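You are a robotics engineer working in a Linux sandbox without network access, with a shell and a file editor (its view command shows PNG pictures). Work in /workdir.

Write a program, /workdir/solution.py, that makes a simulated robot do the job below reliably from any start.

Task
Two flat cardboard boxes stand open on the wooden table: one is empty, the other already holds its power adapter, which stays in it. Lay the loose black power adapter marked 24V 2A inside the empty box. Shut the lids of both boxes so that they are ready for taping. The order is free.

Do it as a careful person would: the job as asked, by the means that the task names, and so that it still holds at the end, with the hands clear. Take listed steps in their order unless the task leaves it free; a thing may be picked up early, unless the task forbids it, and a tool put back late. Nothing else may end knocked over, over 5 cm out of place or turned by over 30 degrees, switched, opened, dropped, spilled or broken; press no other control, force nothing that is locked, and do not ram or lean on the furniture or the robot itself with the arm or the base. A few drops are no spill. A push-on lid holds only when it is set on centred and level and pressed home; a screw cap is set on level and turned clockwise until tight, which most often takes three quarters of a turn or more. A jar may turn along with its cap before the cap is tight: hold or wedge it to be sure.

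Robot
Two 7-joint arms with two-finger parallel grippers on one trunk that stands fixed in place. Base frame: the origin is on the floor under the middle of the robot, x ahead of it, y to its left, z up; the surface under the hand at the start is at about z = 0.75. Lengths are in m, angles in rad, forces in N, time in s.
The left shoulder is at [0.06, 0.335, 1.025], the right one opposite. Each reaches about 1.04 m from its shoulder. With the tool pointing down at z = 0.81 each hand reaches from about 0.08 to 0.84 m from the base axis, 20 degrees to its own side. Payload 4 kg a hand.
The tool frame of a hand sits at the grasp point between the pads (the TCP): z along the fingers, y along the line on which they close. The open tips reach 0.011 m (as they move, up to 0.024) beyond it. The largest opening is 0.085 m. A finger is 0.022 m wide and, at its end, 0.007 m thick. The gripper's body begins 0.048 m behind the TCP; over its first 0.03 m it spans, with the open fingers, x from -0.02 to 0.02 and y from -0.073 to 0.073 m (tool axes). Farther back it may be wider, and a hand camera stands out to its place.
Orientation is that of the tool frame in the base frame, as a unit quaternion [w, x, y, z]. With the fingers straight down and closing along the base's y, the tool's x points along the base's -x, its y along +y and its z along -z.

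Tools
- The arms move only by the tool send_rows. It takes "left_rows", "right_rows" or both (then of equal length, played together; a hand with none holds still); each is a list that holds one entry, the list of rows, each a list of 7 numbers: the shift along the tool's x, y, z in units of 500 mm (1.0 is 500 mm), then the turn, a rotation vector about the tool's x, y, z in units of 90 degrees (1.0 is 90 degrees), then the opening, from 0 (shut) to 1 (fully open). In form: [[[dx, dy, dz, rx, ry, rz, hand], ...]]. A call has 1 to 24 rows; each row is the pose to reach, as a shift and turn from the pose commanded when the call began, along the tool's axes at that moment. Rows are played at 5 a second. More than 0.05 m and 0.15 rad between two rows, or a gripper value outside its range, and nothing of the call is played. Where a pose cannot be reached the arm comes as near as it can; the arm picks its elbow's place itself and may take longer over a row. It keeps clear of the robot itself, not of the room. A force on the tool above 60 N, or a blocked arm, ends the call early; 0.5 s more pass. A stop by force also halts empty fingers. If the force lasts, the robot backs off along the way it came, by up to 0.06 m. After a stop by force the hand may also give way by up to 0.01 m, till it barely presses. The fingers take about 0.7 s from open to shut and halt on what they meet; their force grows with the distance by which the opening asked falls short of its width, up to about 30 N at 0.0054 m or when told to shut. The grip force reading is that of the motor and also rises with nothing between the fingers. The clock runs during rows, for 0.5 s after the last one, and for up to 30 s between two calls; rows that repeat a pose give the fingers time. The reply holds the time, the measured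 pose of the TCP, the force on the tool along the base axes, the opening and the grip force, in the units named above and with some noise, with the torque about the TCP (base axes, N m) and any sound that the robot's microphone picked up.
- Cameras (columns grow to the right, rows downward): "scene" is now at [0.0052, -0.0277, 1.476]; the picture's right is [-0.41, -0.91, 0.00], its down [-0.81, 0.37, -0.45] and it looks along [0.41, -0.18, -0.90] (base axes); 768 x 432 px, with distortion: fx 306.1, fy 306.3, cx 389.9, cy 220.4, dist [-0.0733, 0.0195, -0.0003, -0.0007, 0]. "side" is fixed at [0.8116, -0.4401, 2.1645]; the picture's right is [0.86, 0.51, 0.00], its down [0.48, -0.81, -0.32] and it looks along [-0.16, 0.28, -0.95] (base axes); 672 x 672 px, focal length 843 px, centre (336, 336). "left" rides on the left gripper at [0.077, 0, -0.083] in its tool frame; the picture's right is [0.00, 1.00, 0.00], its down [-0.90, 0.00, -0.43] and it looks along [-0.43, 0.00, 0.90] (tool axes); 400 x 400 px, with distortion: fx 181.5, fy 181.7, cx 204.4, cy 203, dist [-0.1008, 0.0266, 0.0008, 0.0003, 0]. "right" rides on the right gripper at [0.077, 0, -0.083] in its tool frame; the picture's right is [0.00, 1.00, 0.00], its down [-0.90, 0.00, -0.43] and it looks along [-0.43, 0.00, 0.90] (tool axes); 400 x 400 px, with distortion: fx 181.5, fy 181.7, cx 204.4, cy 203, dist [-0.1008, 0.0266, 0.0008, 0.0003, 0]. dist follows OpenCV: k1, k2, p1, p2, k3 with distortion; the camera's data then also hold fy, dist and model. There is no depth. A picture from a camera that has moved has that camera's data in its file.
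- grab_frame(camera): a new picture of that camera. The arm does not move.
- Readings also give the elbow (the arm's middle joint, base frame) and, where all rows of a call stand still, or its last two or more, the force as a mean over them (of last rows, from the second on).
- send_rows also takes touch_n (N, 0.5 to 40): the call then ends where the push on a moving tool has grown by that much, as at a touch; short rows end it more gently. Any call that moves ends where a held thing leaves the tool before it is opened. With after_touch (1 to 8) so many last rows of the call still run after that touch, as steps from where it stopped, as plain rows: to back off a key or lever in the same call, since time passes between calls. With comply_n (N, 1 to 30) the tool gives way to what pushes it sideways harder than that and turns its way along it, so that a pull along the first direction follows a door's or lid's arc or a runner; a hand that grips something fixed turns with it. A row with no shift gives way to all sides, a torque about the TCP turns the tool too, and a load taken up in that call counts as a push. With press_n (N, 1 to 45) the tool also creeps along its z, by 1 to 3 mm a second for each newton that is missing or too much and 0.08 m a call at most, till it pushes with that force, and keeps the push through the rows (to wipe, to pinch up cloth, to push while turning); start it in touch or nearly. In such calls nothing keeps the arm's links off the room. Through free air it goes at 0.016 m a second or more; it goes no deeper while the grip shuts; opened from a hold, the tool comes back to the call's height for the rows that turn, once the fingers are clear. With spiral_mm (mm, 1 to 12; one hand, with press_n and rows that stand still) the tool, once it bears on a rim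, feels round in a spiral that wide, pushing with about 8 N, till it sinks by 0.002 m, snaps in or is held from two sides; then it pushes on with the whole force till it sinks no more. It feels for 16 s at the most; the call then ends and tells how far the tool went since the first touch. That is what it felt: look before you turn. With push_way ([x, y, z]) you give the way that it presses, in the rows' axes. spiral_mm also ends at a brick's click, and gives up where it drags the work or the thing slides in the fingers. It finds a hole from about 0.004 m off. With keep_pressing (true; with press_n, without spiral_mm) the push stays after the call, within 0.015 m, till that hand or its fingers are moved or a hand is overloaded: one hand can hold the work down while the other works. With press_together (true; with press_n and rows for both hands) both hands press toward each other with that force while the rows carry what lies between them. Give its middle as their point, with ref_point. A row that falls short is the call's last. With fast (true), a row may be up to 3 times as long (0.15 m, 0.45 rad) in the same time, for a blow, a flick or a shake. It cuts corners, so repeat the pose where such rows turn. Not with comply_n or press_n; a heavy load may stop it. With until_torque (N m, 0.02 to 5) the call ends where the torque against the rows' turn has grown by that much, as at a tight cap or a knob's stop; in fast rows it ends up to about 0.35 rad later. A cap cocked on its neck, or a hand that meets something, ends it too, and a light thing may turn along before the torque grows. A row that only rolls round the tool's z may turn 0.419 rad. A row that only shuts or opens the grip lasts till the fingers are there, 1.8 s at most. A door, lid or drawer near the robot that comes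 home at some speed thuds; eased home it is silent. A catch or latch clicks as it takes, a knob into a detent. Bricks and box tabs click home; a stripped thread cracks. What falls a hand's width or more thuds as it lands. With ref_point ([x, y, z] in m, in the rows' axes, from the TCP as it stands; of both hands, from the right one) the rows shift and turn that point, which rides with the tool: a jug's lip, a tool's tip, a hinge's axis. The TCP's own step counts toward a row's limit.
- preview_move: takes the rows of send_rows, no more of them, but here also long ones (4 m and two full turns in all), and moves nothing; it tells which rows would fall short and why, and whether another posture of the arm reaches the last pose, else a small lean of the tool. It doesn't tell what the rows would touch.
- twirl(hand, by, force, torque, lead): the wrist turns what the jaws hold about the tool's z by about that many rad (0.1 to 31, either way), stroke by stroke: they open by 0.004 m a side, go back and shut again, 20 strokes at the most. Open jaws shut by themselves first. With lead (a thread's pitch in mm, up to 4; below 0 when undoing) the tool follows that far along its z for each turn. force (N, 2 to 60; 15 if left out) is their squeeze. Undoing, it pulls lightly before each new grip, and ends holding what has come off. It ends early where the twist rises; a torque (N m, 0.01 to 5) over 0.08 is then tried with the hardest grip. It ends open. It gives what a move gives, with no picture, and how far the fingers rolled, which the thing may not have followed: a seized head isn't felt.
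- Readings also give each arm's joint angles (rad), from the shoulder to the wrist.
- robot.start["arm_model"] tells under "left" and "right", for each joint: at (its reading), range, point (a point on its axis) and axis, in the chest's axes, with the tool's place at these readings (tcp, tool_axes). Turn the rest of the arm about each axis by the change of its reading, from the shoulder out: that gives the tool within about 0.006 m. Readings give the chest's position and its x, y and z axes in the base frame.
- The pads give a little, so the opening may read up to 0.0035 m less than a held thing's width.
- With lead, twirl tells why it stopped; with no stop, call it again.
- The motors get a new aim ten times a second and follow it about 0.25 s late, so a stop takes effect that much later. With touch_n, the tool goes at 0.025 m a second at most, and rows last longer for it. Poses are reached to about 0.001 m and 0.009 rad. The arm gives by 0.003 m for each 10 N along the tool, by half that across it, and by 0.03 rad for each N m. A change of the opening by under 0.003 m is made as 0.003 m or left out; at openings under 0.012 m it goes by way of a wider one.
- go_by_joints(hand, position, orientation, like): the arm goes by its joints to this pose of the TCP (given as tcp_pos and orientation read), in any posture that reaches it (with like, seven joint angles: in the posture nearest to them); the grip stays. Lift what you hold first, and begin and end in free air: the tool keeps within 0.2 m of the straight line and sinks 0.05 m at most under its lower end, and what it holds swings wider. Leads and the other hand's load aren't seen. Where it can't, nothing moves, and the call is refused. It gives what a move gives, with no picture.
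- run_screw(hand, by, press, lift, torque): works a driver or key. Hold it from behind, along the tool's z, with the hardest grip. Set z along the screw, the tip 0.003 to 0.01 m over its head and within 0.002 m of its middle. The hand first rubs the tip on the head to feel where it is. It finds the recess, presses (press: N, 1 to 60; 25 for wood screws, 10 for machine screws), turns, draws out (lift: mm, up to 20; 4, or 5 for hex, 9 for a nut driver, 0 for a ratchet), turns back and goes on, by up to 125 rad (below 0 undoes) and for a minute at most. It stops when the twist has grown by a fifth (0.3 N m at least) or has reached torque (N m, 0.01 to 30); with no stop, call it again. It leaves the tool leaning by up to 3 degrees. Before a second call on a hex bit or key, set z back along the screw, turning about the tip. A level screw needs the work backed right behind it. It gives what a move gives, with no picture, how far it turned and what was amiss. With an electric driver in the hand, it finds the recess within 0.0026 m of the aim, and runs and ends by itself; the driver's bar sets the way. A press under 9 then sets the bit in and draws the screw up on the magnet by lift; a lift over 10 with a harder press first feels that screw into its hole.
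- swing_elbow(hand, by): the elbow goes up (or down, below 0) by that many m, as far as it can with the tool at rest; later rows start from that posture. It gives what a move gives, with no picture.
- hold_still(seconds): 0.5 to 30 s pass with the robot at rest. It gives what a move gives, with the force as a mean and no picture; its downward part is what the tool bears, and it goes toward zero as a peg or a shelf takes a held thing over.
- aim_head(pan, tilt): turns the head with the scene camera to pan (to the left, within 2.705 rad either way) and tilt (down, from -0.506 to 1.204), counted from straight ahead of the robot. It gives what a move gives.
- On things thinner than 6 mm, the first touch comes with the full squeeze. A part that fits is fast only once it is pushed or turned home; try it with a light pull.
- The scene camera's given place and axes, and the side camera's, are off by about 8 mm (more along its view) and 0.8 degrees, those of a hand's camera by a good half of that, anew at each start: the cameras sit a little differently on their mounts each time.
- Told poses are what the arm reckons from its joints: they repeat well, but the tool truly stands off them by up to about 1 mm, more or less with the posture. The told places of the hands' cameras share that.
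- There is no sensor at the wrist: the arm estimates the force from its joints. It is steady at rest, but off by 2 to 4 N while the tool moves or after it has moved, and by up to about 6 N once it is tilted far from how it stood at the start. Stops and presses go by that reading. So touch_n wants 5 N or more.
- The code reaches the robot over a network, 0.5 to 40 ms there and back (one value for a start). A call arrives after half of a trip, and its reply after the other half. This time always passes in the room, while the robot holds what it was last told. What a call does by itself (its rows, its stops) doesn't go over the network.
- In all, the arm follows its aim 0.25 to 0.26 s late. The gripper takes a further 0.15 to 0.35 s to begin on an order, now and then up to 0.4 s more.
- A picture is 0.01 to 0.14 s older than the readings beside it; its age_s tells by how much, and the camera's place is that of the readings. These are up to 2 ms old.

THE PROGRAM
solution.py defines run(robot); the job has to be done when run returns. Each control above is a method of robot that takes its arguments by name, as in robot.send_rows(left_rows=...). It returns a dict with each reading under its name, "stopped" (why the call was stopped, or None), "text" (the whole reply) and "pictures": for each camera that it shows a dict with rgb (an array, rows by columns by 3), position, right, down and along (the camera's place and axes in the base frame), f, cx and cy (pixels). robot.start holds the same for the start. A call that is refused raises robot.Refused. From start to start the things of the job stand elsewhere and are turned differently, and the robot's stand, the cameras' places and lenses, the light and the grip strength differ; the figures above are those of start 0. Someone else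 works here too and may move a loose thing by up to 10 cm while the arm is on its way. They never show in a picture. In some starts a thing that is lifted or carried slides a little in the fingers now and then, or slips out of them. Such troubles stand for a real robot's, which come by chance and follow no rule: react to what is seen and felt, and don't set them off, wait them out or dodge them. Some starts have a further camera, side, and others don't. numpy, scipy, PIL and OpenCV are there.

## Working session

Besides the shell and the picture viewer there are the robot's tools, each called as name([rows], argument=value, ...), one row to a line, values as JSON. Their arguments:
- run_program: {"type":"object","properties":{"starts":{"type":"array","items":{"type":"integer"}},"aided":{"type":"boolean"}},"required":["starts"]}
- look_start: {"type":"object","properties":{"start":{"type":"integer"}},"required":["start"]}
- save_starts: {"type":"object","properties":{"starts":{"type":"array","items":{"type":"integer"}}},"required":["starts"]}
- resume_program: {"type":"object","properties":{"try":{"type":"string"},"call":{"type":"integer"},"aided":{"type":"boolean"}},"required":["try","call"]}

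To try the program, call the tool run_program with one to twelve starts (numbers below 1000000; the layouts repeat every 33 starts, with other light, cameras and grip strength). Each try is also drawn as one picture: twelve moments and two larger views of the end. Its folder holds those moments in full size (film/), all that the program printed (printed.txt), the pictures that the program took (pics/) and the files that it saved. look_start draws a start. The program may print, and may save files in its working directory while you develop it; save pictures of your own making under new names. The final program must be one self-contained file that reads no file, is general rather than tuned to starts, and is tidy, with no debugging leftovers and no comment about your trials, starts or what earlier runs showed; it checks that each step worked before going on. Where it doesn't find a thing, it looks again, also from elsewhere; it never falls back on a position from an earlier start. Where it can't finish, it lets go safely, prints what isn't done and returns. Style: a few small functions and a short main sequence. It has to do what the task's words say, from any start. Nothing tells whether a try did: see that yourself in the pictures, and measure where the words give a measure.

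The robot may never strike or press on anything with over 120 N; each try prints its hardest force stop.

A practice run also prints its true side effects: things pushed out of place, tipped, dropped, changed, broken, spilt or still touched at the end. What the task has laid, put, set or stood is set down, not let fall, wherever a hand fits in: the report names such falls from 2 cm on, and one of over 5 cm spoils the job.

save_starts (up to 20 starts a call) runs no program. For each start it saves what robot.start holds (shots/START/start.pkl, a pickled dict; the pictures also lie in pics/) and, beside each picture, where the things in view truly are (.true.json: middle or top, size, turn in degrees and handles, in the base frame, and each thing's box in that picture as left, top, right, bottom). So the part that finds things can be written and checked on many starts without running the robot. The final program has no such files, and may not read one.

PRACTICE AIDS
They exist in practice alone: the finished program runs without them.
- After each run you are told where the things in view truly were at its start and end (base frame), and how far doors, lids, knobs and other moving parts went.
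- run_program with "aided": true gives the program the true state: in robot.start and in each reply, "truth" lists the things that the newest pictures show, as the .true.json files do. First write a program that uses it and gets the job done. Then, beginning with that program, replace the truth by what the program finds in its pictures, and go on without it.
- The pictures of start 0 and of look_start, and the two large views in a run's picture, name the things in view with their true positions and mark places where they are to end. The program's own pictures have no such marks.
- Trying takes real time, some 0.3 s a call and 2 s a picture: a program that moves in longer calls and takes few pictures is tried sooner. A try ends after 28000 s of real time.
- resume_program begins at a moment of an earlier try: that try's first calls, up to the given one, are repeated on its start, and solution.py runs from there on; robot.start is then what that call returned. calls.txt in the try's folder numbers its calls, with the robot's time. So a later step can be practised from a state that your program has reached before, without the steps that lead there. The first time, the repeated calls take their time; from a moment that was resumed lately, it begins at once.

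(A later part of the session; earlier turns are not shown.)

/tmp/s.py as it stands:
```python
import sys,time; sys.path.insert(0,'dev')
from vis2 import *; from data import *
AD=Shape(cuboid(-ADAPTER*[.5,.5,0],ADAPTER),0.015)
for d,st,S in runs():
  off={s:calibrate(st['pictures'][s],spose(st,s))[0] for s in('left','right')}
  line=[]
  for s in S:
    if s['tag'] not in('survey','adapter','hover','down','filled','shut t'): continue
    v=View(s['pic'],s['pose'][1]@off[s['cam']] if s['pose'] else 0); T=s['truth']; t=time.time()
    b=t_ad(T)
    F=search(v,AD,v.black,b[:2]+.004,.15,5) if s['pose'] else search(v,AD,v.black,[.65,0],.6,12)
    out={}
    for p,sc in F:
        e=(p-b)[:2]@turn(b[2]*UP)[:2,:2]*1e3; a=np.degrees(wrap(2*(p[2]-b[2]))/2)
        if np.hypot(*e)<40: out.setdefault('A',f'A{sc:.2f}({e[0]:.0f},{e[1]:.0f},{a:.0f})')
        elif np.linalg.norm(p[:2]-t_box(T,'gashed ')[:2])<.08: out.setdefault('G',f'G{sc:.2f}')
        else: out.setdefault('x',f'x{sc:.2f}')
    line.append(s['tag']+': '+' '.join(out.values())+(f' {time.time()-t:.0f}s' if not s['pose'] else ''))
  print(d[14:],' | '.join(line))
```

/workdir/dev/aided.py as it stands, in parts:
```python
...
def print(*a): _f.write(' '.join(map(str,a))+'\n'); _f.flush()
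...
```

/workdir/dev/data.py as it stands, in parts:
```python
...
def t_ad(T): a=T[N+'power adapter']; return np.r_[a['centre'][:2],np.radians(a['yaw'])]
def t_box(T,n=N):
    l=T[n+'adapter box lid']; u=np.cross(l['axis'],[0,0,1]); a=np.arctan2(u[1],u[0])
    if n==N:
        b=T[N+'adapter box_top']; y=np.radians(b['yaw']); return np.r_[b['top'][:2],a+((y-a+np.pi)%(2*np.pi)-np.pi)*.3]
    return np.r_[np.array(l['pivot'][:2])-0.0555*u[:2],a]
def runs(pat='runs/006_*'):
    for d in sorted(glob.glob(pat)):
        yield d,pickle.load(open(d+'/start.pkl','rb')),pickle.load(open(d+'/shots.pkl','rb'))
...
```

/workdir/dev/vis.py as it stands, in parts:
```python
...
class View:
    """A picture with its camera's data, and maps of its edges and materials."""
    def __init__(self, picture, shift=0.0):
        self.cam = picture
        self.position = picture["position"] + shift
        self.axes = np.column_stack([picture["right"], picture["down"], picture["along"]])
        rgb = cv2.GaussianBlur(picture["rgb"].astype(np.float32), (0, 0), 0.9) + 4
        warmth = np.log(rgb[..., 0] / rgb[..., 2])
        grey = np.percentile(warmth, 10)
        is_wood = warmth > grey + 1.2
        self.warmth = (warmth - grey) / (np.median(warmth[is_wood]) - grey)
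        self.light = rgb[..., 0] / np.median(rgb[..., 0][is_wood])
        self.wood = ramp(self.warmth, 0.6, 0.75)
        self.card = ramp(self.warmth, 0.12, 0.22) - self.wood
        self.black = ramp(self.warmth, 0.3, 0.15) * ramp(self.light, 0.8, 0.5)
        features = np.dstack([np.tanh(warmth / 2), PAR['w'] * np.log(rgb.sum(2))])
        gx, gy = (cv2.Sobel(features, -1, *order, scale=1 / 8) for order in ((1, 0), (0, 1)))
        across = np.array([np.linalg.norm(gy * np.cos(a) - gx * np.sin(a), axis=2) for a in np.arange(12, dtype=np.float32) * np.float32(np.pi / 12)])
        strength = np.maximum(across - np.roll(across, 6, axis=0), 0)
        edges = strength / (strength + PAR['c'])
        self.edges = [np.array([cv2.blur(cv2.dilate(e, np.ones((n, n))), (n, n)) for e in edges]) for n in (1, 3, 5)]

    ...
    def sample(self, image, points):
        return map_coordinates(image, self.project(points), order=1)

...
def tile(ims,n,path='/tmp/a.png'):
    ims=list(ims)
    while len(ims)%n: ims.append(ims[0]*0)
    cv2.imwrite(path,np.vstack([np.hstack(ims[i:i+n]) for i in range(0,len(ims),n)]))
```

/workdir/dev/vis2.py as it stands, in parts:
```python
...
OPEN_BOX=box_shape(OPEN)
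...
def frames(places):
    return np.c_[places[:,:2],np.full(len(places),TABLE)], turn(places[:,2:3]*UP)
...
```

View /tmp/a.png

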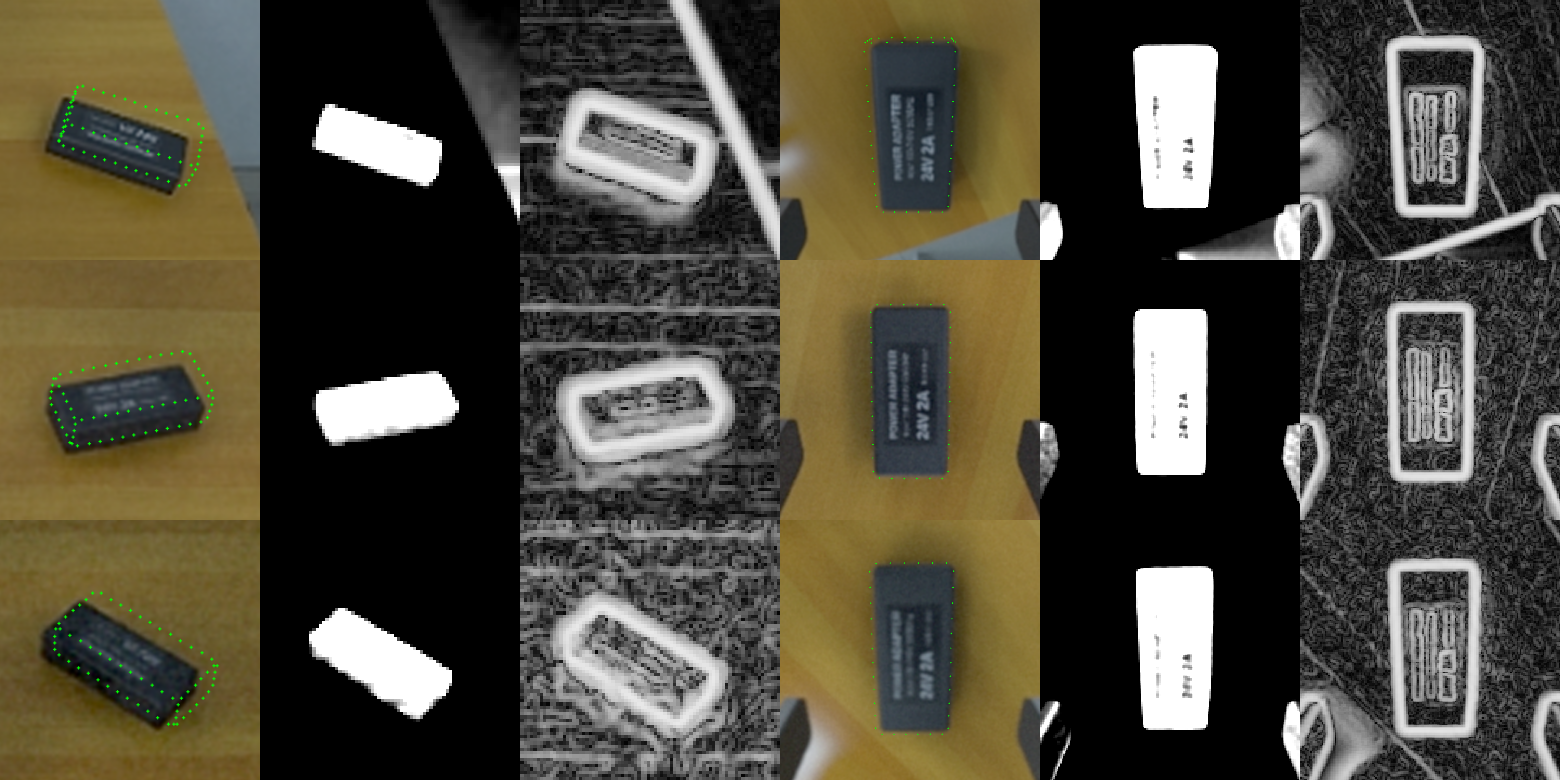

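```bash
cd /workdir; sed -i 's/self.black = ramp(self.warmth, 0.3, 0.15) \* ramp(self.light, 0.8, 0.5)/self.black = cv2.dilate(ramp(self.warmth, 0.2, 0.1) * ramp(self.light, 0.8, 0.5), np.ones((7,7)))/' dev/vis.py; python /tmp/s.py
```

```text
0 survey: A0.70(8,15,2) G0.59 x0.47 1s | adapter: A0.88(-2,-4,0) x0.19 | hover: A0.82(-2,-2,-0) x0.25 | down: A0.33(-30,-2,-0) x0.06 | filled: A0.76(1,-4,-1) | shut t: 
1 survey: A0.66(1,10,4) G0.55 x0.38 1s | adapter: A0.86(-1,0,0) | hover: A0.82(-2,1,0) | down: A0.60(-3,-0,-0) x0.18 | filled: A0.72(-1,-2,-0) | shut t: 
11 survey: A0.63(13,8,-1) G0.60 x0.27 0s | adapter: A0.88(1,-3,-0) | hover: A0.82(2,-2,-0) x0.13 | down: A0.76(0,-3,-1) x0.32 | filled: A0.77(2,-3,-1) | shut t: 
14 survey: A0.67(-9,-13,2) G0.60 x0.44 1s | adapter: A0.87(1,-1,-0) | hover: A0.87(0,-1,-0) x0.09 | down: A0.65(1,-0,-1) x0.24 | filled: A0.76(0,-1,-1) | shut t: 
15 survey: A0.68(-10,-3,-2) G0.59 x0.27 0s | adapter: A0.86(-3,0,0) | hover: A0.80(-1,-0,1) x0.29 | down: A0.66(-2,-1,1) x0.01 | filled: A0.74(-3,-2,-1) | shut t: 
16 survey: A0.70(4,-19,1) G0.60 x0.41 1s | adapter: A0.87(1,2,0) | hover: A0.85(-1,1,-0) x0.28 | down: A0.63(-0,2,-1) x0.20 | filled: A0.80(1,1,-1) | shut t: 
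19 survey: A0.66(-3,-2,-1) G0.58 x0.25 1s | adapter: A0.85(-0,-3,0) | hover: A0.85(-1,-2,1) x0.28 | down: A0.75(2,-2,1) x0.37 | filled: A0.76(1,-3,0) | shut t: 
2 survey: A0.61(-8,-8,-2) G0.60 x0.25 0s | adapter: A0.86(-1,-0,1) | hover: A0.85(-0,0,0) x0.37 | down: A0.74(-1,0,0) x0.31 | filled: A0.74(2,-1,-0) | shut t: 
3 survey: A0.61(11,-8,2) G0.55 x0.37 1s | adapter: A0.86(-0,-1,0) | hover: A0.81(-1,-1,1) | down: A0.57(-3,-0,1) | filled: A0.76(1,0,1) | shut t: 
5 survey: A0.68(-4,-10,3) G0.58 x0.43 1s | adapter: A0.88(-1,-1,-0) | hover: A0.79(-1,-1,0) | down: A0.58(-1,-1,-1) x0.18 | filled: A0.76(-1,-1,-2) | shut t: 
7 survey: A0.64(4,12,1) G0.37 x0.25 0s | adapter: A0.85(2,-2,0) | hover: A0.83(0,-2,0) | down: A0.69(-2,-2,1) x0.23 | filled: A0.76(1,-1,-0) | shut t: 
8 survey: A0.70(2,-2,2) G0.61 x0.24 1s | adapter: A0.87(2,-0,-0) | hover: A0.86(2,0,-0) x0.29 | down: A0.66(5,0,0) x0.18 | adapter: A0.87(2,-0,-1) | hover: A0.86(2,0,0) x0.30 | down: A0.66(4,-0,-0) x0.18 | adapter: A0.88(2,0,-0) | hover: A0.86(2,1,0) x0.31 | down: A0.66(4,1,0) x0.20 | filled: A0.76(1,-1,1) | shut t: 
```

```bash
cd /workdir; cat > /tmp/s2.py <<'E'
import sys,time; sys.path.insert(0,'dev')
from vis2 import *; from data import *
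ims=[]
for d,st,S in list(runs('runs/006_start[0357]')):
  for s in S:
    if s['tag'] not in('down','entry'): continue
    v=View(s['pic'])
    ims+=[(255*(s['pic']['rgb'][:,:,::-1]/255.)**.7).astype(np.uint8),(255*np.dstack([v.black,v.card,v.wood*.6])).astype(np.uint8)]
    print(d,s['tag'],v.warmth[180,215],v.light[180,215])
tile([cv2.resize(i,(300,300)) for i in ims],4)
E
python /tmp/s2.py
```

```text
runs/006_start0 down -0.06754746 0.2145836
runs/006_start0 entry -0.0785114 0.13198341
runs/006_start3 down -0.08153233 0.17027025
runs/006_start3 entry -0.052990016 0.20100696
runs/006_start5 down -0.07682713 0.22409272
runs/006_start5 entry -0.0023354888 0.16269247
runs/006_start7 down -0.12506399 0.15896162
runs/006_start7 entry -0.04446605 0.21080326
```

View /tmp/a.png

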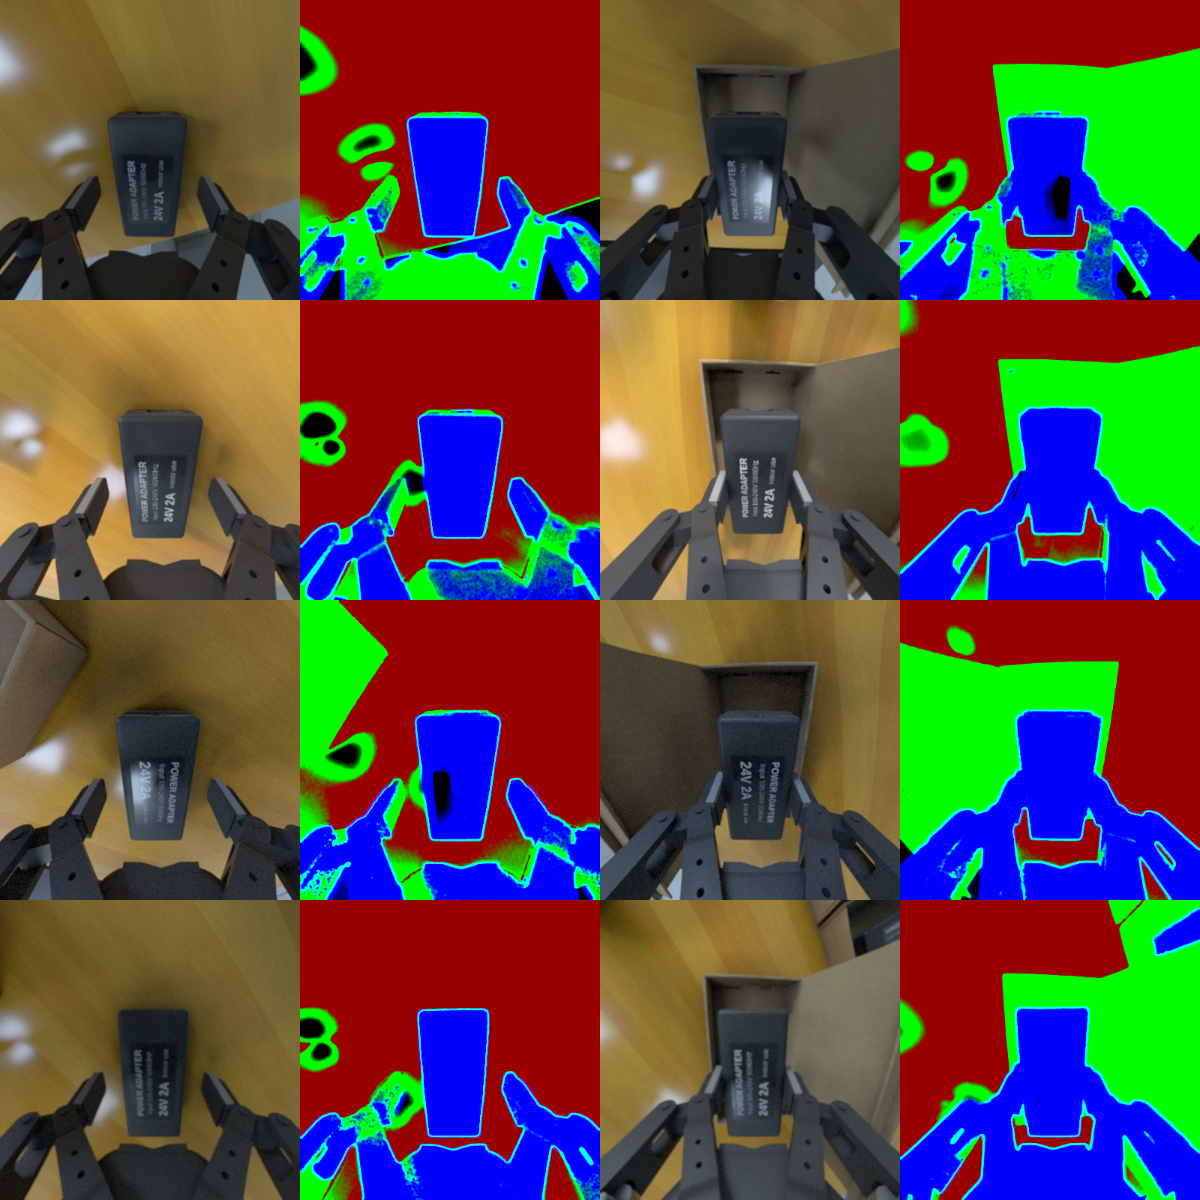

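```bash
cd /workdir; cat > /tmp/s2.py <<'E'
import sys,time; sys.path.insert(0,'dev')
from vis2 import *; from data import *
def stats(pic):
    rgb = cv2.GaussianBlur(pic["rgb"].astype(np.float32), (0, 0), 0.9) + 4
    w = np.log(rgb[..., 0] / rgb[..., 2]); g=np.percentile(w,10)
    return w,g,np.median(w[w>g+1.2])
f=lambda a:f'{min(a):.2f}..{max(a):.2f}' if len(a) else '-'
for d,st,S in runs():
  for cam in('scene','left','right'):
    w,g0,w0=stats(st['pictures'][cam]); G=[];Wd=[];C=[];A=[];CN=[]
    for s in S:
        if s['cam']!=cam: continue
        w,g,wd=stats(s['pic']); G.append(g);Wd.append(wd); v=View(s['pic'])
        if s['tag'] in('survey','box','open t','open g','filled'):
            p,R=frames(t_box(s['truth'],'gashed ' if s['tag']=='open g' else N)[None])
            x=v.sample(w,p[0]+((OPEN_BOX.skin-[0,0,.04])*.8+[0,0,.04])@R[0].T); C+=list(np.percentile(x,[30,70])); CN+=list((np.percentile(x,[30,70])-g)/(wd-g))
        if s['tag'] in('survey','adapter','hover','filled','open t'): A.append(float(v.sample(w,np.r_[t_ad(s['truth'])[:2],.78][None])[0]))
    print(d[14:],cam,f'start {g0:.2f} {w0:.2f} | grey',f(G),'wood',f(Wd),'card',f(C),'ad',f(A),'cardN',f(CN))
E
python /tmp/s2.py
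```

```text
0 scene start -0.38 1.28 | grey -0.35..-0.35 wood 1.30..1.30 card 0.22..0.24 ad -0.07..-0.07 cardN 0.35..0.36
0 left start -0.24 1.45 | grey -0.25..-0.25 wood 1.39..1.41 card 0.25..0.31 ad - cardN 0.30..0.34
0 right start -0.40 1.31 | grey -0.41..-0.34 wood 1.19..1.34 card 0.14..0.21 ad -0.63..-0.45 cardN 0.32..0.36
1 scene start -0.33 1.30 | grey -0.34..-0.34 wood 1.29..1.29 card 0.30..0.34 ad -0.25..-0.25 cardN 0.39..0.42
1 left start -0.46 1.21 | grey -0.49..-0.48 wood 1.15..1.16 card 0.01..0.10 ad - cardN 0.30..0.35
1 right start -0.40 1.24 | grey -0.41..-0.35 wood 1.11..1.24 card 0.14..0.19 ad -0.45..-0.40 cardN 0.34..0.38
11 scene start -0.18 1.50 | grey -0.18..-0.18 wood 1.49..1.49 card 0.42..0.68 ad -0.21..-0.21 cardN 0.36..0.51
11 left start -0.34 1.39 | grey -0.34..-0.26 wood 1.32..1.39 card 0.17..0.33 ad -0.50..-0.50 cardN 0.30..0.36
11 right start -0.25 1.41 | grey -0.27..-0.17 wood 1.30..1.39 card 0.27..0.39 ad -0.34..-0.33 cardN 0.32..0.39
14 scene start -0.31 1.25 | grey -0.32..-0.32 wood 1.25..1.26 card 0.24..0.32 ad -0.29..-0.29 cardN 0.36..0.41
14 left start -0.33 1.30 | grey -0.36..-0.27 wood 1.14..1.30 card 0.16..0.31 ad -0.42..-0.36 cardN 0.32..0.40
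14 right start -0.28 1.34 | grey - wood - card - ad - cardN -
15 scene start -0.30 1.29 | grey -0.31..-0.31 wood 1.29..1.30 card 0.26..0.31 ad -0.35..-0.35 cardN 0.35..0.38
15 left start -0.29 1.34 | grey -0.33..-0.26 wood 1.23..1.31 card 0.17..0.35 ad -0.36..-0.36 cardN 0.32..0.39
15 right start -0.35 1.25 | grey -0.41..-0.29 wood 1.16..1.25 card 0.16..0.27 ad -0.41..-0.39 cardN 0.34..0.41
16 scene start -0.38 1.24 | grey -0.38..-0.38 wood 1.23..1.23 card 0.17..0.26 ad -0.44..-0.44 cardN 0.34..0.40
16 left start -0.25 1.44 | grey -0.26..-0.06 wood 1.20..1.39 card 0.27..0.48 ad -0.28..-0.21 cardN 0.32..0.44
16 right start -0.26 1.45 | grey - wood - card - ad - cardN -
19 scene start -0.36 1.26 | grey -0.35..-0.35 wood 1.26..1.26 card 0.26..0.50 ad -0.39..-0.39 cardN 0.38..0.53
19 left start -0.36 1.24 | grey -0.39..-0.29 wood 1.12..1.24 card 0.09..0.29 ad -0.41..-0.31 cardN 0.31..0.40
19 right start -0.26 1.33 | grey - wood - card - ad - cardN -
2 scene start -0.37 1.33 | grey -0.33..-0.32 wood 1.33..1.33 card 0.28..0.57 ad -0.29..-0.29 cardN 0.36..0.54
2 left start -0.38 1.33 | grey -0.38..-0.31 wood 1.25..1.33 card 0.09..0.29 ad -0.43..-0.43 cardN 0.29..0.37
2 right start -0.29 1.37 | grey -0.37..-0.22 wood 1.20..1.32 card 0.21..0.31 ad -0.58..-0.37 cardN 0.32..0.38
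3 scene start -0.24 1.47 | grey -0.23..-0.23 wood 1.41..1.41 card 0.35..0.45 ad -0.17..-0.17 cardN 0.35..0.41
3 left start -0.33 1.42 | grey -0.29..-0.21 wood 1.36..1.45 card 0.31..0.50 ad -0.35..-0.35 cardN 0.32..0.48
3 right start -0.24 1.48 | grey -0.26..-0.11 wood 1.39..1.48 card 0.32..0.49 ad -0.22..-0.19 cardN 0.32..0.43
5 scene start -0.40 1.30 | grey -0.38..-0.38 wood 1.30..1.31 card 0.20..0.44 ad -0.33..-0.33 cardN 0.34..0.49
5 left start -0.40 1.30 | grey -0.41..-0.40 wood 1.26..1.28 card 0.05..0.18 ad - cardN 0.27..0.35
5 right start -0.37 1.28 | grey -0.45..-0.35 wood 1.19..1.29 card 0.25..0.36 ad -0.58..-0.37 cardN 0.39..0.45
7 scene start -0.35 1.37 | grey -0.34..-0.34 wood 1.36..1.36 card 0.26..0.30 ad -0.27..-0.27 cardN 0.35..0.38
7 left start -0.39 1.40 | grey -0.33..-0.29 wood 1.34..1.37 card 0.21..0.31 ad -0.50..-0.50 cardN 0.31..0.39
7 right start -0.33 1.39 | grey -0.37..-0.24 wood 1.26..1.40 card 0.26..0.36 ad -0.46..-0.36 cardN 0.33..0.40
8 scene start -0.33 1.37 | grey -0.32..-0.32 wood 1.34..1.35 card 0.47..0.55 ad -0.37..-0.37 cardN 0.48..0.52
8 left start -0.40 1.33 | grey -0.44..-0.44 wood 1.20..1.21 card 0.11..0.17 ad - cardN 0.34..0.37
8 right start -0.37 1.33 | grey -0.41..-0.33 wood 1.08..1.16 card 0.20..0.28 ad -0.44..-0.37 cardN 0.36..0.41
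```

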